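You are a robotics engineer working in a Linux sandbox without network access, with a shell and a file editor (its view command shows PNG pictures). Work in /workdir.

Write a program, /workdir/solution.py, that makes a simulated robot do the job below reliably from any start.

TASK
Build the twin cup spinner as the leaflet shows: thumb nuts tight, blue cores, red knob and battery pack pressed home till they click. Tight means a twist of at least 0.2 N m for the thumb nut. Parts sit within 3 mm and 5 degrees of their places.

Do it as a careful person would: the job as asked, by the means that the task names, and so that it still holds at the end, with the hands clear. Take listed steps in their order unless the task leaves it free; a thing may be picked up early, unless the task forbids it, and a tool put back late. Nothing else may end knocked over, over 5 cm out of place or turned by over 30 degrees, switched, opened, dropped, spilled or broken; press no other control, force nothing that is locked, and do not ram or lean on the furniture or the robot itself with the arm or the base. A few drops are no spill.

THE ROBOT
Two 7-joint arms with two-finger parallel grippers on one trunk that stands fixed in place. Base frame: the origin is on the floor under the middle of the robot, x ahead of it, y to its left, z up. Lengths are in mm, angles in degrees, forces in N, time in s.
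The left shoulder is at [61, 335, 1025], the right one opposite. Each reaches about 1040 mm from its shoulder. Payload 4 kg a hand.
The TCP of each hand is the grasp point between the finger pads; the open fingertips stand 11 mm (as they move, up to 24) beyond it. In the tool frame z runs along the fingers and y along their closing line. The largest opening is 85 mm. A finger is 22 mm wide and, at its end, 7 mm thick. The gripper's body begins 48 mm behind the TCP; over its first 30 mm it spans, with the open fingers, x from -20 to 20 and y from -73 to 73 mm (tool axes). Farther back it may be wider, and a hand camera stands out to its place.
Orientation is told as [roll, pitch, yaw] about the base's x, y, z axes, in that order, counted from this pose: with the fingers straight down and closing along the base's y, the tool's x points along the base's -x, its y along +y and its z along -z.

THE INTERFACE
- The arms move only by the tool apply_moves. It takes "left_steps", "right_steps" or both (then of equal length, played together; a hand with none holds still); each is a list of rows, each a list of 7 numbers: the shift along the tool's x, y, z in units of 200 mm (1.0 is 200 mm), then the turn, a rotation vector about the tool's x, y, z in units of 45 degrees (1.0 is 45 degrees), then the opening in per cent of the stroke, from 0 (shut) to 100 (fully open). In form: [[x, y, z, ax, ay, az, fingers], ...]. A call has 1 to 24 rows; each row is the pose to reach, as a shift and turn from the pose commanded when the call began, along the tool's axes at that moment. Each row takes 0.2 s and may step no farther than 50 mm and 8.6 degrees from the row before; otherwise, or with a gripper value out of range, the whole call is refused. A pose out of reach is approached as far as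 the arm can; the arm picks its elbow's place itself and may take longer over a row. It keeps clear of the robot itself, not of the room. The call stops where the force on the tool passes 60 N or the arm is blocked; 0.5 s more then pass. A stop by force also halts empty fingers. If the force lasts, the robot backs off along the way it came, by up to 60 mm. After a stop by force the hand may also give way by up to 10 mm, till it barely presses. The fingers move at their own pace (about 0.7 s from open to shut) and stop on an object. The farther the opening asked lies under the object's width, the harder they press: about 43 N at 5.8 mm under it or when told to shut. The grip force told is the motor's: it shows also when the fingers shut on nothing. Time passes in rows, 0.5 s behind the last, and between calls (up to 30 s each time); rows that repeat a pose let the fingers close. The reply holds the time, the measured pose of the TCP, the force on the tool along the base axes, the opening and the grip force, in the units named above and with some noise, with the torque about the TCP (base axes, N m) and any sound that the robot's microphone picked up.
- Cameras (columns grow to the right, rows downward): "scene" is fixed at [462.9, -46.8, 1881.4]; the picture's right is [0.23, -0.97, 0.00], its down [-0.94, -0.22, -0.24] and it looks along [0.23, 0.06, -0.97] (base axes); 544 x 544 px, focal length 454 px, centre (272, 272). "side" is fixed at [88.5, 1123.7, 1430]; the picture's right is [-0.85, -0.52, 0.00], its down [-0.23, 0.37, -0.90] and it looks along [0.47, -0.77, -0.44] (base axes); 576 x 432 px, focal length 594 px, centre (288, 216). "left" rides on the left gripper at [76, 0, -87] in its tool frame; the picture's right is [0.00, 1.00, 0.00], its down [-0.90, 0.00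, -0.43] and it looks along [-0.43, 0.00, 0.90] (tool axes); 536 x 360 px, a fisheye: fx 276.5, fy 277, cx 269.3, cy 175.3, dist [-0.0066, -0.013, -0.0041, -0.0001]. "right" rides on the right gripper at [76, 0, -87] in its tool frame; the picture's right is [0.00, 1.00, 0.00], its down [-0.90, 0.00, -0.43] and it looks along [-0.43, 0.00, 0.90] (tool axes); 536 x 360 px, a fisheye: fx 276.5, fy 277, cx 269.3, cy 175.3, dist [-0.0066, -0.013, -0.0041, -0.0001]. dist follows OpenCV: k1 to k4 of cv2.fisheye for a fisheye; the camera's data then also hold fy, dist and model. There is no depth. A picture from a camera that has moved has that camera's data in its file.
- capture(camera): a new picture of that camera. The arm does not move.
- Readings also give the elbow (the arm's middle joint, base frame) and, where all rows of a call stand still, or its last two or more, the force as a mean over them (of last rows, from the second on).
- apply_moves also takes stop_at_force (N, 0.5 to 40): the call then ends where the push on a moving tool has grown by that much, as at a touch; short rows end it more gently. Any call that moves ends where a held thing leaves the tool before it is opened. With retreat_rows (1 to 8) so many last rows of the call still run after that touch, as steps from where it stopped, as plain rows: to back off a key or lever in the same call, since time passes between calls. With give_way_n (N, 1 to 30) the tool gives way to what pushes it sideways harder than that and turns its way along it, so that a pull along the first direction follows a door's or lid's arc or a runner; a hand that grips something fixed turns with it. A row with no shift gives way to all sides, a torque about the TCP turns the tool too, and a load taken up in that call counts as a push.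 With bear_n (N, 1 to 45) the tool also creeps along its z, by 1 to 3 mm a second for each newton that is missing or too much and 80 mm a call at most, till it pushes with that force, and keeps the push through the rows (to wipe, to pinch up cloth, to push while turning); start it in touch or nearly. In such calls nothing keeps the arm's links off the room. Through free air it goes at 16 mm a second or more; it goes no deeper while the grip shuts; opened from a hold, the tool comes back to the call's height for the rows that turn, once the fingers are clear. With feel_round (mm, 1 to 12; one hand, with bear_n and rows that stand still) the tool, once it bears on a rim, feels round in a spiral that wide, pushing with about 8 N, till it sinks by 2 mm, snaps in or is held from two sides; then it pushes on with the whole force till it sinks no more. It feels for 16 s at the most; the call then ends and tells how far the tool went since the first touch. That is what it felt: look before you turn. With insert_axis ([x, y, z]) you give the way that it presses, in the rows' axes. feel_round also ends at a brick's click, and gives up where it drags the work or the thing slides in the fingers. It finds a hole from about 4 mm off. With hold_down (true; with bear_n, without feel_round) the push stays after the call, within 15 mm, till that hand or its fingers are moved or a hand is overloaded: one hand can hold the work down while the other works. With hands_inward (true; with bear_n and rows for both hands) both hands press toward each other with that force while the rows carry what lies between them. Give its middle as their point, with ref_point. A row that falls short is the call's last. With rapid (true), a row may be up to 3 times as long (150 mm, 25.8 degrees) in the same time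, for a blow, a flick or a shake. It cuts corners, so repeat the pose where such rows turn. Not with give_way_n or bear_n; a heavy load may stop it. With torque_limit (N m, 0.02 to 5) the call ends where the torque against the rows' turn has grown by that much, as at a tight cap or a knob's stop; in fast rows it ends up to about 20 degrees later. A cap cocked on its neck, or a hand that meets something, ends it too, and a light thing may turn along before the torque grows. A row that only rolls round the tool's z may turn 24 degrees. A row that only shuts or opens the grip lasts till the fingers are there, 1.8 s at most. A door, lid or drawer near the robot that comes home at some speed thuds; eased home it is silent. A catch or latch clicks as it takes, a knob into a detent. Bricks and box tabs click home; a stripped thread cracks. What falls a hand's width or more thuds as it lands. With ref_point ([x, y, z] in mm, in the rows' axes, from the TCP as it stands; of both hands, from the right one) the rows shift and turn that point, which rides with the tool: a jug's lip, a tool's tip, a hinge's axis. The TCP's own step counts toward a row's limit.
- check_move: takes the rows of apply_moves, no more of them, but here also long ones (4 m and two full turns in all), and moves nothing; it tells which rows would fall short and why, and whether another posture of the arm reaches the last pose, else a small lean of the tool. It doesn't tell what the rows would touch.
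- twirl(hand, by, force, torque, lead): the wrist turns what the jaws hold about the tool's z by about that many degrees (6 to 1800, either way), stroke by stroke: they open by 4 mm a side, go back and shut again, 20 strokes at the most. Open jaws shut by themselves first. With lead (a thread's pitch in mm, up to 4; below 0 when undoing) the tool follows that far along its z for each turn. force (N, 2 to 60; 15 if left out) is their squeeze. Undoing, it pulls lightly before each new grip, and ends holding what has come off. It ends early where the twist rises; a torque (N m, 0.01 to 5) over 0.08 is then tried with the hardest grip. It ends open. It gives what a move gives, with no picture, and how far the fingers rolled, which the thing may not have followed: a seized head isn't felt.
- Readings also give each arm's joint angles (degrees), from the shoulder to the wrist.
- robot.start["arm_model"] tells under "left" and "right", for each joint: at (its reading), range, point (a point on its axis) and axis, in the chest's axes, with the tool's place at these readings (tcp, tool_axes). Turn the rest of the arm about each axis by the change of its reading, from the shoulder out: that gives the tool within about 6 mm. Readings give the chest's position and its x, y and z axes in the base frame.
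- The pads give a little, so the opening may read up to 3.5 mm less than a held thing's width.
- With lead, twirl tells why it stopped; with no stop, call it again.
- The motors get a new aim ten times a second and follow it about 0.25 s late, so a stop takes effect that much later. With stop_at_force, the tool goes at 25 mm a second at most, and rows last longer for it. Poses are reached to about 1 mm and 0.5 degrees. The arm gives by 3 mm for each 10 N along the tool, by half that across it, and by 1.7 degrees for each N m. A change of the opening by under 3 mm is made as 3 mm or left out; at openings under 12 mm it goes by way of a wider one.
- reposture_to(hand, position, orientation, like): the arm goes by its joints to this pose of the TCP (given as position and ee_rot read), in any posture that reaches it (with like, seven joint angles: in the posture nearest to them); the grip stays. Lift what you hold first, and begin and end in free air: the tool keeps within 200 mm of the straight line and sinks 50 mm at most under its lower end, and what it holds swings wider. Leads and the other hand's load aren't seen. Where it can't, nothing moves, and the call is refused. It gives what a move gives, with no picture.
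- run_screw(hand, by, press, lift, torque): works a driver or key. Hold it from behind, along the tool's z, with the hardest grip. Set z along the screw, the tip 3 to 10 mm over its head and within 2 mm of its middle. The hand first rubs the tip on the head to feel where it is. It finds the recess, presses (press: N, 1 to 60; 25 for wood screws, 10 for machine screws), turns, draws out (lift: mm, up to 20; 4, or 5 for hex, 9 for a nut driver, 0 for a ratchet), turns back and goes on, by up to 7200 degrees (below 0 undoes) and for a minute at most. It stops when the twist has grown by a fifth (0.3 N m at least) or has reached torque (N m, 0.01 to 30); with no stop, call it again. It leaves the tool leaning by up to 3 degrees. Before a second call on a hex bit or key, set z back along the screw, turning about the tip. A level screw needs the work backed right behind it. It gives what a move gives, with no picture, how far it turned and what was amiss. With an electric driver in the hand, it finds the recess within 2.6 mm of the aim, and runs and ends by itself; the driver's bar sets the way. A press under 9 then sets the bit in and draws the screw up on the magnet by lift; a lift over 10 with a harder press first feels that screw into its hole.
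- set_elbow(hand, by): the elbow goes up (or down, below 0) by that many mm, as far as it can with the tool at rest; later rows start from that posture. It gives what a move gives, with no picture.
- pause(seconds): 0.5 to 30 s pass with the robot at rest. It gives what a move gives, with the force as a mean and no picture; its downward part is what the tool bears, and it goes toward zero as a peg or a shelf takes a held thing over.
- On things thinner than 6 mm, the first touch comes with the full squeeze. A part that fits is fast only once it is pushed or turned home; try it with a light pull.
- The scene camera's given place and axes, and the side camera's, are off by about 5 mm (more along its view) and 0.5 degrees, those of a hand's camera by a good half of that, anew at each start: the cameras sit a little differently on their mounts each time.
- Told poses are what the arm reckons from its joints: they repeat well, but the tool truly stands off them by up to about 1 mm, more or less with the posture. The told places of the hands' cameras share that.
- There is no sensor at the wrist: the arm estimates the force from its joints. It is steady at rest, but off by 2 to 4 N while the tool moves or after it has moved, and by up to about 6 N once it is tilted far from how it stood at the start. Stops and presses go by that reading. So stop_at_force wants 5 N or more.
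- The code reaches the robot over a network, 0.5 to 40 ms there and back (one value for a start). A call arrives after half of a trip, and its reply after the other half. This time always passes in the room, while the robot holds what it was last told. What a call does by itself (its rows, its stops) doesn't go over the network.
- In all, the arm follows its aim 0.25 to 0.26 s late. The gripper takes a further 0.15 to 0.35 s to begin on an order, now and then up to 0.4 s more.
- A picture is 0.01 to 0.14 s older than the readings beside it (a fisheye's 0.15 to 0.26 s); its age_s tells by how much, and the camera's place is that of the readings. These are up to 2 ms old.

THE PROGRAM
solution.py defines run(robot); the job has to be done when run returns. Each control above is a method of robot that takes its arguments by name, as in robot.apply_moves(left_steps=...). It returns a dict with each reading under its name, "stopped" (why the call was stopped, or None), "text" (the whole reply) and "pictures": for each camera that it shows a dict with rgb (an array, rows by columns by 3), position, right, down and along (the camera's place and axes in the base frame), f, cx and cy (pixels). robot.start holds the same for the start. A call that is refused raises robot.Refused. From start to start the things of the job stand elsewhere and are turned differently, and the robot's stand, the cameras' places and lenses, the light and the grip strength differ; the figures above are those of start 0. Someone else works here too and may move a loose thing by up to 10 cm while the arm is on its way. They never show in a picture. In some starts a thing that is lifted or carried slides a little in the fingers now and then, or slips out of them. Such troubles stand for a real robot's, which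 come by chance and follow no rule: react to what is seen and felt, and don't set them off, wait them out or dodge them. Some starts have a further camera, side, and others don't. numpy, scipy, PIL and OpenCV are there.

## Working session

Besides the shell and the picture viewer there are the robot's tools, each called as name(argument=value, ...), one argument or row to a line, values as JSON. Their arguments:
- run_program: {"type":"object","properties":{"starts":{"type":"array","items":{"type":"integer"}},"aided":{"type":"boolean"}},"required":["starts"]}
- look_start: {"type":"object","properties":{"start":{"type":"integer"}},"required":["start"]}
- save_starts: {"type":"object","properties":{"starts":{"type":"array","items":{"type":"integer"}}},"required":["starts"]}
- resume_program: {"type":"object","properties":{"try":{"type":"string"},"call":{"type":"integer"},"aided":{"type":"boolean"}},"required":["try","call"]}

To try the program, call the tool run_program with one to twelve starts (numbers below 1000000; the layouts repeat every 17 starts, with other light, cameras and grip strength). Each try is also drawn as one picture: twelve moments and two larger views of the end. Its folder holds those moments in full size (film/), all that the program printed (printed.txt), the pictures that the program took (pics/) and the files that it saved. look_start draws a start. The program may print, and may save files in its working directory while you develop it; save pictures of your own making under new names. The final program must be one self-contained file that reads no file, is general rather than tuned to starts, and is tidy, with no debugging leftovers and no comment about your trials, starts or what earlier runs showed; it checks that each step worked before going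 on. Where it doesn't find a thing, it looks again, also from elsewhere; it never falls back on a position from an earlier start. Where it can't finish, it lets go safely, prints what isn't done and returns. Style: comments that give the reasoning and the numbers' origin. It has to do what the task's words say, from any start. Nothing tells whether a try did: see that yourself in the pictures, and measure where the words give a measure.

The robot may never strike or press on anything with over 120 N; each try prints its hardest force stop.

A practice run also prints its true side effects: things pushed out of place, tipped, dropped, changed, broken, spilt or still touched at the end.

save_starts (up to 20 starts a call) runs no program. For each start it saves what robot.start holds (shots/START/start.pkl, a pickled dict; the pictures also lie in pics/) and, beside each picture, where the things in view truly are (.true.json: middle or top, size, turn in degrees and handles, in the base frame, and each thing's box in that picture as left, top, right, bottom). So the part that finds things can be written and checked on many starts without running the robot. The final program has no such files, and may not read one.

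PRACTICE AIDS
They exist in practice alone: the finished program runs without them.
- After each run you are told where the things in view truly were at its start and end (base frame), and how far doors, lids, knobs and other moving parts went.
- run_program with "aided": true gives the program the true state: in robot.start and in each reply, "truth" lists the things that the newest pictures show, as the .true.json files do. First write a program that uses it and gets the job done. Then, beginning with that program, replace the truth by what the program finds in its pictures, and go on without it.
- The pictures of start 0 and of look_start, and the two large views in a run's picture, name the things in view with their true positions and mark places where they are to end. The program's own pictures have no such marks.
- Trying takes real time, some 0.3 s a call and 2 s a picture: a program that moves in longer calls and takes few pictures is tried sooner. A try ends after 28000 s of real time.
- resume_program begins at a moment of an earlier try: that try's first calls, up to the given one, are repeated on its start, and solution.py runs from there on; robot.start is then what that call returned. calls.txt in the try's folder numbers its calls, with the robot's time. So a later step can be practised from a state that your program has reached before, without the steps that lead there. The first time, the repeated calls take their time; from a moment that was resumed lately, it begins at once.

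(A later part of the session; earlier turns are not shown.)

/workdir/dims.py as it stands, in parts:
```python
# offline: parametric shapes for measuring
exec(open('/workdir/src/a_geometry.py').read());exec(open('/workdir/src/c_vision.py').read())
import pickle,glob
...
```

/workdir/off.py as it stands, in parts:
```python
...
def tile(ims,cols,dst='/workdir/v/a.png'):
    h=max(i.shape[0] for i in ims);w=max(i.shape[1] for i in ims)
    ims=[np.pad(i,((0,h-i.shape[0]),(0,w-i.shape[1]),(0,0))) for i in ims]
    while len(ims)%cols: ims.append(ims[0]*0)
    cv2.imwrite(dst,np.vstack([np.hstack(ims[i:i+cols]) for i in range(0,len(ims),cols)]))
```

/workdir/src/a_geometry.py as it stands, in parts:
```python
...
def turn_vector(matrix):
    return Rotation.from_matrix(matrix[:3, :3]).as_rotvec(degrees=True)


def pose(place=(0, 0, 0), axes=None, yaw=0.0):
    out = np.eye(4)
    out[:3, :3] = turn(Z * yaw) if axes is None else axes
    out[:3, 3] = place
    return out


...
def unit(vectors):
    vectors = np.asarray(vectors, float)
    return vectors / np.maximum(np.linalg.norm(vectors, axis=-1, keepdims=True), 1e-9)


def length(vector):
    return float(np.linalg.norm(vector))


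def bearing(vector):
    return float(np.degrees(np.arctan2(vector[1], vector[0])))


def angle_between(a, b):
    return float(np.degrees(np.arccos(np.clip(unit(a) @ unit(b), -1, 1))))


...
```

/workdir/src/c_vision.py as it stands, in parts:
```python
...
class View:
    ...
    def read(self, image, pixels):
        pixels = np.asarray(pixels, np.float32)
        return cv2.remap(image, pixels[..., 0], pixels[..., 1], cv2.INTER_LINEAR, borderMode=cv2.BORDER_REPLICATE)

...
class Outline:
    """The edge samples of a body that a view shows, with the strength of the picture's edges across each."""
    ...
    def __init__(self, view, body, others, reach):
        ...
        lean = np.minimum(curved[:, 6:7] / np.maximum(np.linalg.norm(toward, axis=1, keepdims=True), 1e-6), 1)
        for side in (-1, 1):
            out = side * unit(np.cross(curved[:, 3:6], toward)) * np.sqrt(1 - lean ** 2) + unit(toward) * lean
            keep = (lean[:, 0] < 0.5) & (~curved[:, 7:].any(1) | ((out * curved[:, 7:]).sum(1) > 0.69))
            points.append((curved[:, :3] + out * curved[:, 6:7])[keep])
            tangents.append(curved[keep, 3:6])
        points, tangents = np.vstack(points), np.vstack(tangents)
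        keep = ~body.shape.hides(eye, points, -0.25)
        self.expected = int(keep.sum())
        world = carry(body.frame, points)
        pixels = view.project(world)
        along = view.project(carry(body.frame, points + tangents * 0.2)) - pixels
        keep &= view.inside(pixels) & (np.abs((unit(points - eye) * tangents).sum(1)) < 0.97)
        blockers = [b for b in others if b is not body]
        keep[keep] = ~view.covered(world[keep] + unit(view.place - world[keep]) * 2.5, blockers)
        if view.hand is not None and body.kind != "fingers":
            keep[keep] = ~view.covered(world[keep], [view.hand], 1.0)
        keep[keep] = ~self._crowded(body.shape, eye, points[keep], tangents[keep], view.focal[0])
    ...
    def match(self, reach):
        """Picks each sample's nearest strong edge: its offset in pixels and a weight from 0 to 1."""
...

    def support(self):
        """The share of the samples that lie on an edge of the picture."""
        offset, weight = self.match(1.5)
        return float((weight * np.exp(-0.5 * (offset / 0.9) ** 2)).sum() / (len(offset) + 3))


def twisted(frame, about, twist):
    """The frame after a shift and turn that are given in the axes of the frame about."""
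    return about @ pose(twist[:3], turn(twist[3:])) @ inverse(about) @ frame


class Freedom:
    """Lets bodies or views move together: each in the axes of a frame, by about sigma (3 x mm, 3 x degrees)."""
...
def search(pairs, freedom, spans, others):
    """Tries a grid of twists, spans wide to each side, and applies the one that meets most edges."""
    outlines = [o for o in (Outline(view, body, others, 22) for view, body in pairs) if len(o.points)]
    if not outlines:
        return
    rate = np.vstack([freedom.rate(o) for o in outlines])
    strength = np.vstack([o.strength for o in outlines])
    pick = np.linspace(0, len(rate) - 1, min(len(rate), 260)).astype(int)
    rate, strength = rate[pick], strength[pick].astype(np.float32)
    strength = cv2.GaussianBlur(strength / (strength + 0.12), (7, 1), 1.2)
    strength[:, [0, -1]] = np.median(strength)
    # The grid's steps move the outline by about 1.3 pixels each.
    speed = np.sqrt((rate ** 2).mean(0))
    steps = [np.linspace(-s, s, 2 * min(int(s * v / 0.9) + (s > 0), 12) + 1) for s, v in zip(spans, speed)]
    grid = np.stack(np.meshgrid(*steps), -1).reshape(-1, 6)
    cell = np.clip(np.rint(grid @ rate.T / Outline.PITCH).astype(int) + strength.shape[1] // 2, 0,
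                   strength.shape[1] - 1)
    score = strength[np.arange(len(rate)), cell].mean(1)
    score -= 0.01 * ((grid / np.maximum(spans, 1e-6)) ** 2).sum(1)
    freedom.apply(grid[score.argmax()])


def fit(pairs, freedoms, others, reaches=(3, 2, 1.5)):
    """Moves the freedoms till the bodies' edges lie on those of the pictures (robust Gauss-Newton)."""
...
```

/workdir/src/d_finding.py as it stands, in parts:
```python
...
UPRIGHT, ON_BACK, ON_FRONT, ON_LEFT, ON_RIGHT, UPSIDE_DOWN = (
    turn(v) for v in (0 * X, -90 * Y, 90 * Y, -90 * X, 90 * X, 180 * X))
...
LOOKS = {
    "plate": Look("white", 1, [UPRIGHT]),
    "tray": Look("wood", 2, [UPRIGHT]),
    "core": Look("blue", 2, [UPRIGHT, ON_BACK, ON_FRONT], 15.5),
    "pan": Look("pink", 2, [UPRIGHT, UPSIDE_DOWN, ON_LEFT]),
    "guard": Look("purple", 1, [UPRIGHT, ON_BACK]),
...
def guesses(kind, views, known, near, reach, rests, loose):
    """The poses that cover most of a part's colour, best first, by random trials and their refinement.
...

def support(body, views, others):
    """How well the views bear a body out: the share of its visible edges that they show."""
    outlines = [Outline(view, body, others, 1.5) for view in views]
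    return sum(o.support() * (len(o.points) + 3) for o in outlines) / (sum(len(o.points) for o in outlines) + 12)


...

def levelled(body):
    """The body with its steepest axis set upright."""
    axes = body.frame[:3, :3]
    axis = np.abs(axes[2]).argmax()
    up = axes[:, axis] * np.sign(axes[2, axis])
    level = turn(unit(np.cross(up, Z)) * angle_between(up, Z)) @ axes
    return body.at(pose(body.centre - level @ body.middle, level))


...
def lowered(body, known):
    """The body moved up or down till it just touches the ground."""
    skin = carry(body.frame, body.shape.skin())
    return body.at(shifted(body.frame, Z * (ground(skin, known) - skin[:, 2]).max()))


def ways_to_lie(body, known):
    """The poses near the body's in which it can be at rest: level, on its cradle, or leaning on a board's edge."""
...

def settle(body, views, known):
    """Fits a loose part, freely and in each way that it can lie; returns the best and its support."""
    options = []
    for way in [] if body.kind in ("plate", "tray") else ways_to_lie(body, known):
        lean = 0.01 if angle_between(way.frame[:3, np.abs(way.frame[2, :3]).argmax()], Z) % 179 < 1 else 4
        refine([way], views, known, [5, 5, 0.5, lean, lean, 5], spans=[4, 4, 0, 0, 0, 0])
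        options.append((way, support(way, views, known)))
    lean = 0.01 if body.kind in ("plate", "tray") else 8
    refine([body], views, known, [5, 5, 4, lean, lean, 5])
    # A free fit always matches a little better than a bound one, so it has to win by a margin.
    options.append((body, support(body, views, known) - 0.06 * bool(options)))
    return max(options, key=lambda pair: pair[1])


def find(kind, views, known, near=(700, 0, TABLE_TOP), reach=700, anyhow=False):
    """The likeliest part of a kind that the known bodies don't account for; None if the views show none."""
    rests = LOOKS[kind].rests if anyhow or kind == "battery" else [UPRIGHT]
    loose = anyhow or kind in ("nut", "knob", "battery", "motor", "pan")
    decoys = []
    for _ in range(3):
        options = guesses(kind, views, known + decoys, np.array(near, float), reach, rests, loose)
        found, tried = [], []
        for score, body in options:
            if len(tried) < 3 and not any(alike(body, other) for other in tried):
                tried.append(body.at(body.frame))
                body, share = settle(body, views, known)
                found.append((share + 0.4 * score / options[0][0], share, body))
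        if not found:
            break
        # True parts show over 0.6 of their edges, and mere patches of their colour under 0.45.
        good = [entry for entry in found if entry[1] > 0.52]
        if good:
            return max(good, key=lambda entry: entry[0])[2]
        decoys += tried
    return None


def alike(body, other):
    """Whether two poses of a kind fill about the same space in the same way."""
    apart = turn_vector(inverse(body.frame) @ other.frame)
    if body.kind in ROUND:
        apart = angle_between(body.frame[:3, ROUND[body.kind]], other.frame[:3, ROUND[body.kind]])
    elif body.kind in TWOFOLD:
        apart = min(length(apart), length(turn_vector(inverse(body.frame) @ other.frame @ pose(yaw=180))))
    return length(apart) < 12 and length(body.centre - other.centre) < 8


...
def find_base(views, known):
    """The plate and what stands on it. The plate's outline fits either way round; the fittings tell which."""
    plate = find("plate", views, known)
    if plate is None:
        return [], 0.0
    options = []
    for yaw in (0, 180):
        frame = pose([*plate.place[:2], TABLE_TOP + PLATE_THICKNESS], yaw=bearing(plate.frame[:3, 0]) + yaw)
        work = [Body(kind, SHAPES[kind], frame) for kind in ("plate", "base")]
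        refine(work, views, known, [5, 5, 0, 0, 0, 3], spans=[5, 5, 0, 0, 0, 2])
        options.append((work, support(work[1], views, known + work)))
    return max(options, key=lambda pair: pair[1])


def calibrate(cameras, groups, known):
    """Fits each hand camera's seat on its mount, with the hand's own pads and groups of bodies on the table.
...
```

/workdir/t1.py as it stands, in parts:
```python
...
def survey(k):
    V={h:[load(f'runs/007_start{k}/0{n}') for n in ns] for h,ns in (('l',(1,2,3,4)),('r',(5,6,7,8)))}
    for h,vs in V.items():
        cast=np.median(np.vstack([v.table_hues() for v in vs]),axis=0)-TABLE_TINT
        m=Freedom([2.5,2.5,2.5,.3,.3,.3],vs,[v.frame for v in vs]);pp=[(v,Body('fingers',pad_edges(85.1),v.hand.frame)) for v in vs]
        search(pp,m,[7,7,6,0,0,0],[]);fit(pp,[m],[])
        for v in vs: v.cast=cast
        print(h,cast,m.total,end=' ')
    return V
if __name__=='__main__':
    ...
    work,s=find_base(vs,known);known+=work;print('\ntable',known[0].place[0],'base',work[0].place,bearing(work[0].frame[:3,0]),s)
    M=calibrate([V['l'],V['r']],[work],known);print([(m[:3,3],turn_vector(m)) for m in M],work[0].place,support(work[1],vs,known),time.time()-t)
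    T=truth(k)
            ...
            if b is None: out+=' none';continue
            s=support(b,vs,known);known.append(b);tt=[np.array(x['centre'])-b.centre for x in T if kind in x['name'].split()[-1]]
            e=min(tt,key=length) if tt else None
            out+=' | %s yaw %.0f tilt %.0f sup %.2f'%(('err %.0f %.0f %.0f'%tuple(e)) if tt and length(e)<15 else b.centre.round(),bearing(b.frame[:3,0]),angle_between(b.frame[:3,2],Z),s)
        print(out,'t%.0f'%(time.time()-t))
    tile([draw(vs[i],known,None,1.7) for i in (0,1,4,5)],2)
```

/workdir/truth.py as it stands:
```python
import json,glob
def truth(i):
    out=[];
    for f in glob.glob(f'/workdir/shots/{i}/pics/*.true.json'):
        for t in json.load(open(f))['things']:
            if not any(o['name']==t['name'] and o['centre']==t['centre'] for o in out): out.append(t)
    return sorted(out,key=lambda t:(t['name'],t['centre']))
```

View /workdir/v/a.png

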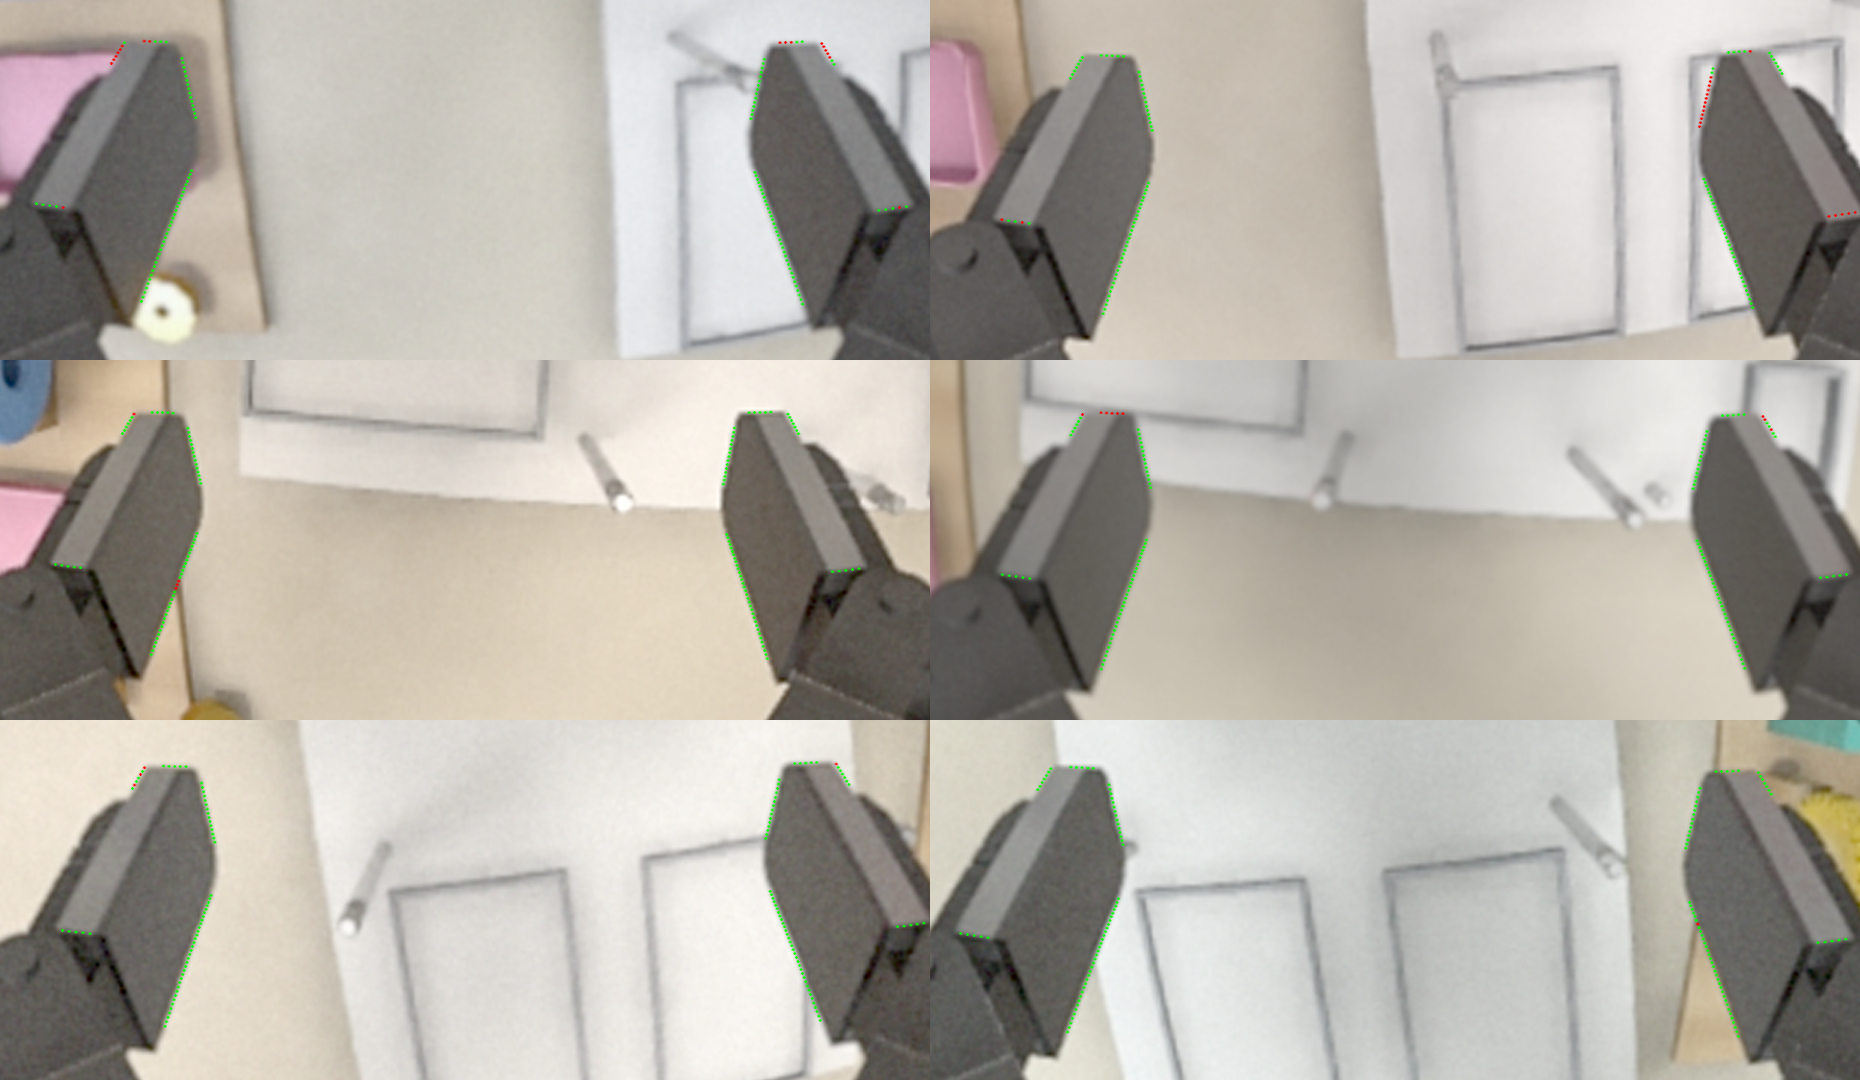

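```bash
cd /workdir && python3 - <<'E'
s=open('src/c_vision.py').read()
a=s.index("    def support(self)");b=s.index("def twisted")
s=s[:a]+'''    def hits(self):
        """For each sample, from 0 to 1, how well it lies on an edge of the picture."""
        offset, weight = self.match(1.5)
        return weight * np.exp(-0.5 * offset ** 2)


'''+s[b:]
s=s.replace("""    pick = np.linspace(0, len(rate) - 1, min(len(rate), 260)).astype(int)
    rate, strength = rate[pick], strength[pick].astype(np.float32)
    strength = cv2""","""    strength = cv2""").replace("cv2.GaussianBlur(strength / (strength + 0.12), (7, 1), 1.2)","cv2.GaussianBlur(np.float32(strength / (strength + 0.12)), (7, 1), 1.2)")
s=s.replace("""    cell = np.clip(""","""    stride = 1 + len(grid) * len(rate) // 2000000
    rate, strength = rate[::stride], strength[::stride]
    cell = np.clip(""")
s=s.replace("(s > 0), 12) + 1)","(s > 0), 14) + 1)").replace("score -= 0.01 *","score -= 0.004 *")
s=s.replace("        self.expected = int(keep.sum())\n","")
open('src/c_vision.py','w').write(s)

s=open('src/d_finding.py').read()
a=s.index("def support(");b=s.index("def levelled")
s=s[:a]+'''def edge_hits(body, views, others):
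    return np.concatenate([Outline(view, body, others, 1.5).hits() for view in views])


def support(body, views, others):
    """How well the views bear a body out: the share of its visible edges that they show."""
    hits = edge_hits(body, views, others)
    return hits.sum() / (len(hits) + 8)


def evidence(body, views, others):
    """Ranks poses of one part: an edge that shows counts for a pose, one that fails to counts against it."""
    return (edge_hits(body, views, others) - 0.45).sum()


def refine(bodies, views, others, sigma, spans=(), reaches=(3, 2, 1.5)):
    """Fits bodies that move as one to the views, first by a search over each of the spans.

    Shifts and turns are about the first body's centre, in level axes with x along its longest side.
    """
    first = bodies[0]
    frame = pose(first.centre, yaw=bearing(first.frame[:3, (first.high - first.low).argmax()]))
    freedom = Freedom(sigma, bodies, [frame] * len(bodies))
    pairs = [(view, body) for view in views for body in bodies]
    for span in spans:
        search(pairs, freedom, span, others + bodies)
    fit(pairs, [freedom], others + bodies, reaches)


'''+s[b:]
a=s.index("def settle(");b=s.index("def alike")
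s=s[:a]+'''def settle(body, views, known):
    """Fits a loose part in each way that it can lie, and freely. Returns the evidence for the best, and the best."""
    board = body.kind in ("plate", "tray")
    slide = [5 + body.radius / 10, 0, 0, 0, 0, 0]
    options = []
    for way in [lowered(levelled(body), [])] if board else ways_to_lie(body, known):
        lean = 0 if np.abs(way.frame[2, :3]).max() > 0.9999 else 4
        refine([way], views, known, [8, 8, 0.3, lean, lean, 5], [[6, 6, 0, 0, 0, min(200 / body.radius, 4)], slide])
        options.append((evidence(way, views, known), way))
    if not board:
        free = body.at(body.frame)
        refine([free], views, known, [5, 5, 4, 8, 8, 5], [slide], (4, 3, 2, 1.5))
        # A free fit always matches a little better than a bound one, so it has to win by a margin.
        hits = edge_hits(free, views, known)
        options.append(((hits - 0.53).sum(), free))
    best = max(options, key=lambda pair: pair[0])
    if body.kind in ("arbor", "core"):
        # Their outlines are nearly the same end for end; the collars or the bore tell.
        other = best[1].at(best[1].frame @ pose(2 * body.middle, yaw=180))
        refine([other], views, known, [5, 2, 0.3, 0, 0, 1], [slide])
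        best = max(best, (evidence(other, views, known), other), key=lambda pair: pair[0])
    return best


def find(kind, views, known, near=(700, 0, TABLE_TOP), reach=700, anyhow=False):
    """The likeliest part of a kind that the known bodies don't account for; None if the views show none."""
    rests = LOOKS[kind].rests if anyhow or kind == "battery" else [UPRIGHT]
    loose = anyhow or kind in ("nut", "knob", "battery", "motor", "pan")
    decoys = []
    for _ in range(3):
        options = guesses(kind, views, known + decoys, np.array(near, float), reach, rests, loose)
        found, tried = [], []
        for score, body in options:
            if len(tried) < 3 and score > 0.4 * options[0][0] and not any(alike(body, other) for other in tried):
                tried.append(body)
                weight, body = settle(body, facing(views, body), known)
                # True parts show over 0.6 of their edges, and mere patches of their colour under 0.45.
                if support(body, facing(views, body), known) > 0.5:
                    found.append((weight * np.sqrt(score), body))
        if found or not tried:
            return max(found, key=lambda pair: pair[0])[1] if found else None
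        decoys += tried
    return None


def facing(views, body, most=3):
    """The few views that show a body best: near, and not at the picture's rim."""
    def worth(view):
        toward = body.centre - view.place
        return view.focal[0] / length(toward) * max(unit(toward) @ view.frame[:3, 2] - 0.5, 0.0)

    ranked = sorted(views, key=worth, reverse=True)[:most]
    return [view for view in ranked if worth(view) >= 0.3 * worth(ranked[0])]


'''+s[b:]
s=s.replace("spans=[5, 5, 0, 0, 0, 2])","[[5, 5, 0, 0, 0, 2]])")
open('src/d_finding.py','w').write(s)
s=open('t1.py').read()
s=s.replace("s=support(b,vs,known);","s=support(b,facing(vs,b),known);").replace("        print(h,cast,m.total,end=' ')\n","").replace("print([(m[:3,3],turn_vector(m)) for m in M],work[0].place,support(work[1],vs,known),time.time()-t)","").replace("M=calibrate([V['l'],V['r']],[work],known);","M=calibrate([V['l'],V['r']],[work],known)")
s=s.replace("""            out+=' | %s yaw""","""            if tt and length(e)<3.2 and s>.66 and angle_between(b.frame[:3,2],Z)<1 and (kind not in ('arbor','core') or b.frame[1,0]<0): out+=' ok';continue\n            out+=' | %s yaw""").replace("print(out,'t%.0f'%(time.time()-t))","print(out,end='\\n' if '|' in out else '; ')")
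s=s.replace("    tile(","    pickle.dump([(b.kind,b.frame) for b in known],open(f'v/found{k}.pkl','wb'));print(time.time()-t)\n    tile(")
open('t1.py','w').write(s)
E
(OMP_NUM_THREADS=1 python3 t1.py 1 2 3 4 > v/o1.txt &  OMP_NUM_THREADS=1 python3 t1.py 5 6 7 8 0 > v/o2.txt; wait); cat v/o1.txt v/o2.txt
```

```text
table 500.0 base [719.84 -71.46 756.3 ] 4.531073888812137 0.5343387919550668
tray | [ 701. -342.  744.] yaw 0 tilt 0 sup 0.65 | [702. 295. 744.] yaw 4 tilt 0 sup 0.57
core ok | err -3 -1 -5 yaw -86 tilt 0 sup 0.61
pan | err -4 0 0 yaw -84 tilt 0 sup 0.59 | err -1 -1 0 yaw -88 tilt 0 sup 0.64
guard ok; block ok ok; motor ok; arbor ok | [793. 327. 771.] yaw -86 tilt 0 sup 0.56
gear ok ok; bar ok | err -2 4 10 yaw 90 tilt 0 sup 0.90
battery | [644. 696. 761.] yaw -89 tilt 67 sup 0.55
knob | [ 565. -296.  756.] yaw 68 tilt 0 sup 0.77
nut | [732. 189. 755.] yaw -34 tilt 0 sup 0.65 | [536. 349. 743.] yaw 98 tilt 15 sup 0.74 | err -5 -1 0 yaw 66 tilt 0 sup 0.52 none
17.053371906280518

table 502.0 base [703.34 -13.   756.3 ] -89.23186898035001 0.6345631228426085
tray | [ 699. -344.  744.] yaw -177 tilt 0 sup 0.73 | [704. 306. 744.] yaw 180 tilt 0 sup 0.63
core ok ok; pan ok | err -2 -2 1 yaw -89 tilt 4 sup 0.79
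guard ok; block ok ok; motor ok; arbor | [839. 362. 771.] yaw -90 tilt 0 sup 0.51 ok
gear ok ok; bar ok ok; battery | [ 613. -376.  764.] yaw -80 tilt 12 sup 0.77
knob | [ 560. -325.  755.] yaw -112 tilt 0 sup 0.75
nut | [570. 366. 755.] yaw -63 tilt 0 sup 0.78 | [547. 220. 755.] yaw -1 tilt 0 sup 0.71 | err -3 -1 -3 yaw -157 tilt 44 sup 0.73 | [540. 268. 755.] yaw -70 tilt 27 sup 0.65
15.510056734085083

table 500.0 base [689.6   35.46 756.3 ] 7.092467785747351 0.611192208006689
tray | [710. 444. 744.] yaw -172 tilt 0 sup 0.66 none
core ok ok; pan | err -1 1 3 yaw -82 tilt 3 sup 0.83 ok
guard ok; block | err 0 2 -3 yaw 88 tilt 3 sup 0.62 ok
motor | err -1 0 1 yaw -93 tilt 1 sup 0.77
arbor | [841. 490. 771.] yaw -82 tilt 0 sup 0.54 ok
gear none ok; bar | err -4 -0 8 yaw 87 tilt 0 sup 0.81 | err -1 -1 -1 yaw -94 tilt 9 sup 0.83
battery | [ 568. -346.  762.] yaw -142 tilt 89 sup 0.83
knob | [ 557. -273.  755.] yaw -35 tilt 2 sup 0.79
nut | [576. 394. 755.] yaw -153 tilt 0 sup 0.76 ok | [570. 348. 755.] yaw -83 tilt 0 sup 0.74 | [531. 449. 744.] yaw 132 tilt 11 sup 0.80
18.5530002117157

table 502.0 base [695.45 -18.82 756.3 ] -94.62220518227004 0.6033350651565194
tray | [718. 303. 744.] yaw 1 tilt 0 sup 0.70 | [ 705. -334.  744.] yaw 0 tilt 0 sup 0.60
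core ok ok; pan | err -2 -0 0 yaw -89 tilt 5 sup 0.85 ok
guard ok; block ok ok; motor ok; arbor ok | [854. 250. 771.] yaw 91 tilt 0 sup 0.56
gear ok ok; bar ok ok; battery | [ 572. -354.  768.] yaw 90 tilt 180 sup 0.81
knob | [ 562. -240.  756.] yaw -19 tilt 0 sup 0.81
nut | [705. 181. 755.] yaw 116 tilt 0 sup 0.74 | [562. 197. 755.] yaw -170 tilt 0 sup 0.74 | [655. 492. 747.] yaw -132 tilt 0 sup 0.79 none
14.807981014251709

table 498.0 base [694.21 102.1  756.3 ] -164.68174222583397 0.7026478166513762
tray | [ 704. -185.  744.] yaw -180 tilt 0 sup 0.60 | [710. 462. 744.] yaw -178 tilt 0 sup 0.71
core | err -0 0 0 yaw -89 tilt 3 sup 0.79 ok
pan ok ok; guard ok; block ok ok; motor ok; arbor | [851. 413. 759.] yaw 92 tilt 0 sup 0.57 ok
gear ok | err -0 1 1 yaw -90 tilt 0 sup 0.59
bar | err -1 -1 -1 yaw 90 tilt 11 sup 0.83 | [ 783. -173.  752.] yaw 90 tilt 0 sup 0.53
battery none; knob | [ 626. -197.  756.] yaw 53 tilt 0 sup 0.82
nut ok | [570. 429. 756.] yaw 113 tilt 14 sup 0.83 | [699. 352. 755.] yaw -172 tilt 0 sup 0.72 | [569. 489. 755.] yaw 27 tilt 0 sup 0.79
18.19521141052246

table 500.0 base [741.39  -9.17 756.3 ] -94.07991978112081 0.5726943495805659
tray | [ 708. -337.  744.] yaw -2 tilt 0 sup 0.60 | [693. 321. 744.] yaw -1 tilt 0 sup 0.65
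core ok | err -1 -2 -2 yaw -90 tilt 1 sup 0.59
pan | err -3 -1 -2 yaw -91 tilt 5 sup 0.77 | err -2 -4 0 yaw 92 tilt 0 sup 0.73
guard ok; block ok ok; motor ok; arbor | err -1 -2 -5 yaw -90 tilt 0 sup 0.77 ok
gear ok ok; bar ok ok; battery | [ 544. -378.  768.] yaw 34 tilt 7 sup 0.76
knob | [ 542. -217.  754.] yaw -153 tilt 42 sup 0.75
nut | err -0 -0 -6 yaw -54 tilt 8 sup 0.76 | [552. 233. 755.] yaw 90 tilt 0 sup 0.66 | [542. 187. 753.] yaw -77 tilt 39 sup 0.67 | [549. 420. 759.] yaw 142 tilt 13 sup 0.80
15.557033777236938

table 502.0 base [706.68  84.72 756.3 ] -153.54386825291164 0.6342957967616322
tray | [695. 408. 744.] yaw -173 tilt 0 sup 0.59 none
core | err -2 2 -5 yaw -83 tilt 1 sup 0.69 | err -1 1 1 yaw -83 tilt 0 sup 0.51
pan | err -4 -0 -2 yaw 96 tilt 6 sup 0.83 | err -4 2 -3 yaw -84 tilt 6 sup 0.85
guard ok; block ok ok; motor | err -0 2 3 yaw 123 tilt 1 sup 0.77
arbor | [859. 481. 754.] yaw -83 tilt 16 sup 0.51 | [810. 364. 771.] yaw 97 tilt 0 sup 0.57
gear ok ok; bar | err -3 0 8 yaw 90 tilt 0 sup 0.76 | err -1 -0 -0 yaw -90 tilt 9 sup 0.78
battery | [ 541. -252.  756.] yaw -128 tilt 90 sup 0.74
knob | [ 564. -176.  756.] yaw 111 tilt 1 sup 0.83
nut | [590. 365. 755.] yaw 127 tilt 0 sup 0.66 | [728. 418. 762.] yaw -159 tilt 6 sup 0.75 | [583. 425. 760.] yaw -8 tilt 7 sup 0.81 | err -4 -1 -0 yaw 38 tilt 0 sup 0.77
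17.04016089439392

table 498.0 base [711.85  34.94 756.3 ] -94.44493546511823 0.6110297125541695
tray | [668. 356. 744.] yaw 180 tilt 0 sup 0.60 none
core ok | err -1 0 -1 yaw -90 tilt 1 sup 0.75
pan ok | err -2 10 -0 yaw 92 tilt 0 sup 0.71
guard ok; block ok ok; motor ok; arbor ok ok; gear | err -2 -2 9 yaw -90 tilt 0 sup 0.54 | err -0 -0 -3 yaw -89 tilt 2 sup 0.66
bar | err -4 0 8 yaw 90 tilt 0 sup 0.83 | err -6 -1 8 yaw -90 tilt 0 sup 0.72
battery | [ 553. -369.  772.] yaw -105 tilt 77 sup 0.72
knob | [ 564. -181.  757.] yaw -103 tilt 4 sup 0.84
nut | [713. 475. 759.] yaw 130 tilt 1 sup 0.70 | err -1 -2 -4 yaw -157 tilt 35 sup 0.66 | [539. 369. 756.] yaw 32 tilt 16 sup 0.77 none
18.276198625564575

table 498.0 base [720.23  39.99 756.3 ] -88.92702418807042 0.6890682574608264
tray | [719. 378. 744.] yaw -2 tilt 0 sup 0.76 none
core ok ok; pan | err -2 -3 1 yaw -92 tilt 4 sup 0.82 | err -1 0 1 yaw 88 tilt 4 sup 0.87
guard ok; block ok ok; motor ok; arbor ok ok; gear ok | err -1 -1 -1 yaw -90 tilt 2 sup 0.72
bar ok | err -3 1 8 yaw 90 tilt 0 sup 0.78
battery | [ 555. -340.  763.] yaw -8 tilt 90 sup 0.83
knob | [ 551. -192.  749.] yaw -55 tilt 7 sup 0.84
nut | [580. 412. 755.] yaw -50 tilt 0 sup 0.74 | [582. 365. 755.] yaw -16 tilt 0 sup 0.76 | [569. 261. 755.] yaw 117 tilt 0 sup 0.66 ok
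14.2988862991333
```

```bash
cd /workdir; ls -la . src v runs | head -120
```

```text
.:
total 132
drwxr-xr-x 10 agent agent 4096 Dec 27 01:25 .
drwxr-xr-x 22 root  root  4096 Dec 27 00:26 ..
-rw-r--r--  1 agent agent  767 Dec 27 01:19 c1.py
-rw-r--r--  1 agent agent  513 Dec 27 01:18 c2.py
-rw-r--r--  1 agent agent  254 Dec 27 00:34 crop.py
-rw-r--r--  1 agent agent 5248 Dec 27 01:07 dims.py
-rw-r--r--  1 agent agent  233 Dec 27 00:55 dump.py
drwxr-xr-x  2 agent agent 4096 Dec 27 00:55 e6
drwxr-xr-x  2 agent agent 4096 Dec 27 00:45 ex
-rw-r--r--  1 agent agent 1567 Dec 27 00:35 geo.py
-rw-r--r--  1 agent agent 1774 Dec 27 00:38 lib0.py
-rw-r--r--  1 agent agent 2092 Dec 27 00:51 lib1.py
-rw-r--r--  1 agent agent 1256 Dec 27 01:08 m1.pkl
-rw-r--r--  1 agent agent 1796 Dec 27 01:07 m1.py
-rw-r--r--  1 agent agent  791 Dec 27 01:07 m2.py
-rw-r--r--  1 agent agent 2754 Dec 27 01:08 m3.py
-rw-r--r--  1 agent agent 1560 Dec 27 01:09 m4.py
-rw-r--r--  1 agent agent 1687 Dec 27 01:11 m5.py
-rw-r--r--  1 agent agent 1480 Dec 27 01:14 off.py
drwxr-xr-x  2 agent agent 4096 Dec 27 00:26 pics
-rw-r--r--  1 agent agent  648 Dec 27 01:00 rect.py
drwxr-xr-x 16 agent agent 4096 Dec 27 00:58 runs
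-rw-r--r--  1 agent agent  690 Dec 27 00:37 sheet.py
drwxr-xr-x 19 agent agent 4096 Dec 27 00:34 shots
-rw-r--r--  1 agent agent 2961 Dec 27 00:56 solution.py
drwxr-xr-x  2 agent agent 4096 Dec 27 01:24 src
drwxr-xr-x  3 agent agent 4096 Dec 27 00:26 start0
-rw-r--r--  1 agent agent 1789 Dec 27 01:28 t1.py
-rw-r--r--  1 agent agent  542 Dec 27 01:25 t2.py
-rw-r--r--  1 agent agent  316 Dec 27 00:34 truth.py
drwxr-xr-x  2 agent agent 4096 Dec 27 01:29 v

runs:
total 64
drwxr-xr-x 16 agent agent 4096 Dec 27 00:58 .
drwxr-xr-x 10 agent agent 4096 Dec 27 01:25 ..
drwxr-xr-x  3 agent agent 4096 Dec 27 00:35 002_start2
drwxr-xr-x  4 agent agent 4096 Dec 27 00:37 003_start0
drwxr-xr-x  4 agent agent 4096 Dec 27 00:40 004_start0
drwxr-xr-x  4 agent agent 4096 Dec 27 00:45 005_start0
drwxr-xr-x  4 agent agent 4096 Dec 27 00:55 006_start0
drwxr-xr-x  4 agent agent 4096 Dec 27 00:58 007_start0
drwxr-xr-x  4 agent agent 4096 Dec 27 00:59 007_start1
drwxr-xr-x  4 agent agent 4096 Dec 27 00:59 007_start2
drwxr-xr-x  4 agent agent 4096 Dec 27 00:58 007_start3
drwxr-xr-x  4 agent agent 4096 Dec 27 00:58 007_start4
drwxr-xr-x  4 agent agent 4096 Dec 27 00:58 007_start5
drwxr-xr-x  4 agent agent 4096 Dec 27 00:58 007_start6
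drwxr-xr-x  4 agent agent 4096 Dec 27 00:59 007_start7
drwxr-xr-x  4 agent agent 4096 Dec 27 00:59 007_start8

src:
total 64
drwxr-xr-x  2 agent agent  4096 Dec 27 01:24 .
drwxr-xr-x 10 agent agent  4096 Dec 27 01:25 ..
-rw-r--r--  1 agent agent  9260 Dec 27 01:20 a_geometry.py
-rw-r--r--  1 agent agent  6131 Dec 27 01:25 b_shapes.py
-rw-r--r--  1 agent agent 13903 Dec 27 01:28 c_vision.py
-rw-r--r--  1 agent agent 16583 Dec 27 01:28 d_finding.py

v:
total 6116
drwxr-xr-x  2 agent agent    4096 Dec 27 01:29 .
drwxr-xr-x 10 agent agent    4096 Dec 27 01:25 ..
-rw-r--r--  1 agent agent 3057508 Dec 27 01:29 a.png
-rw-r--r--  1 agent agent 1420982 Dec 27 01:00 b.png
-rw-r--r--  1 agent agent 1698148 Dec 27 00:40 c.png
-rw-r--r--  1 agent agent    4139 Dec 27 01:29 found0.pkl
-rw-r--r--  1 agent agent    4139 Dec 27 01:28 found1.pkl
-rw-r--r--  1 agent agent    4303 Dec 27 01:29 found2.pkl
-rw-r--r--  1 agent agent    3975 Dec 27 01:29 found3.pkl
-rw-r--r--  1 agent agent    4139 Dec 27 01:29 found4.pkl
-rw-r--r--  1 agent agent    4131 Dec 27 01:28 found5.pkl
-rw-r--r--  1 agent agent    4303 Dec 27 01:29 found6.pkl
-rw-r--r--  1 agent agent    4139 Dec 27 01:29 found7.pkl
-rw-r--r--  1 agent agent    3975 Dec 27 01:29 found8.pkl
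-rw-r--r--  1 agent agent    2618 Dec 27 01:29 o1.txt
-rw-r--r--  1 agent agent    3514 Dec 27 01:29 o2.txt
```

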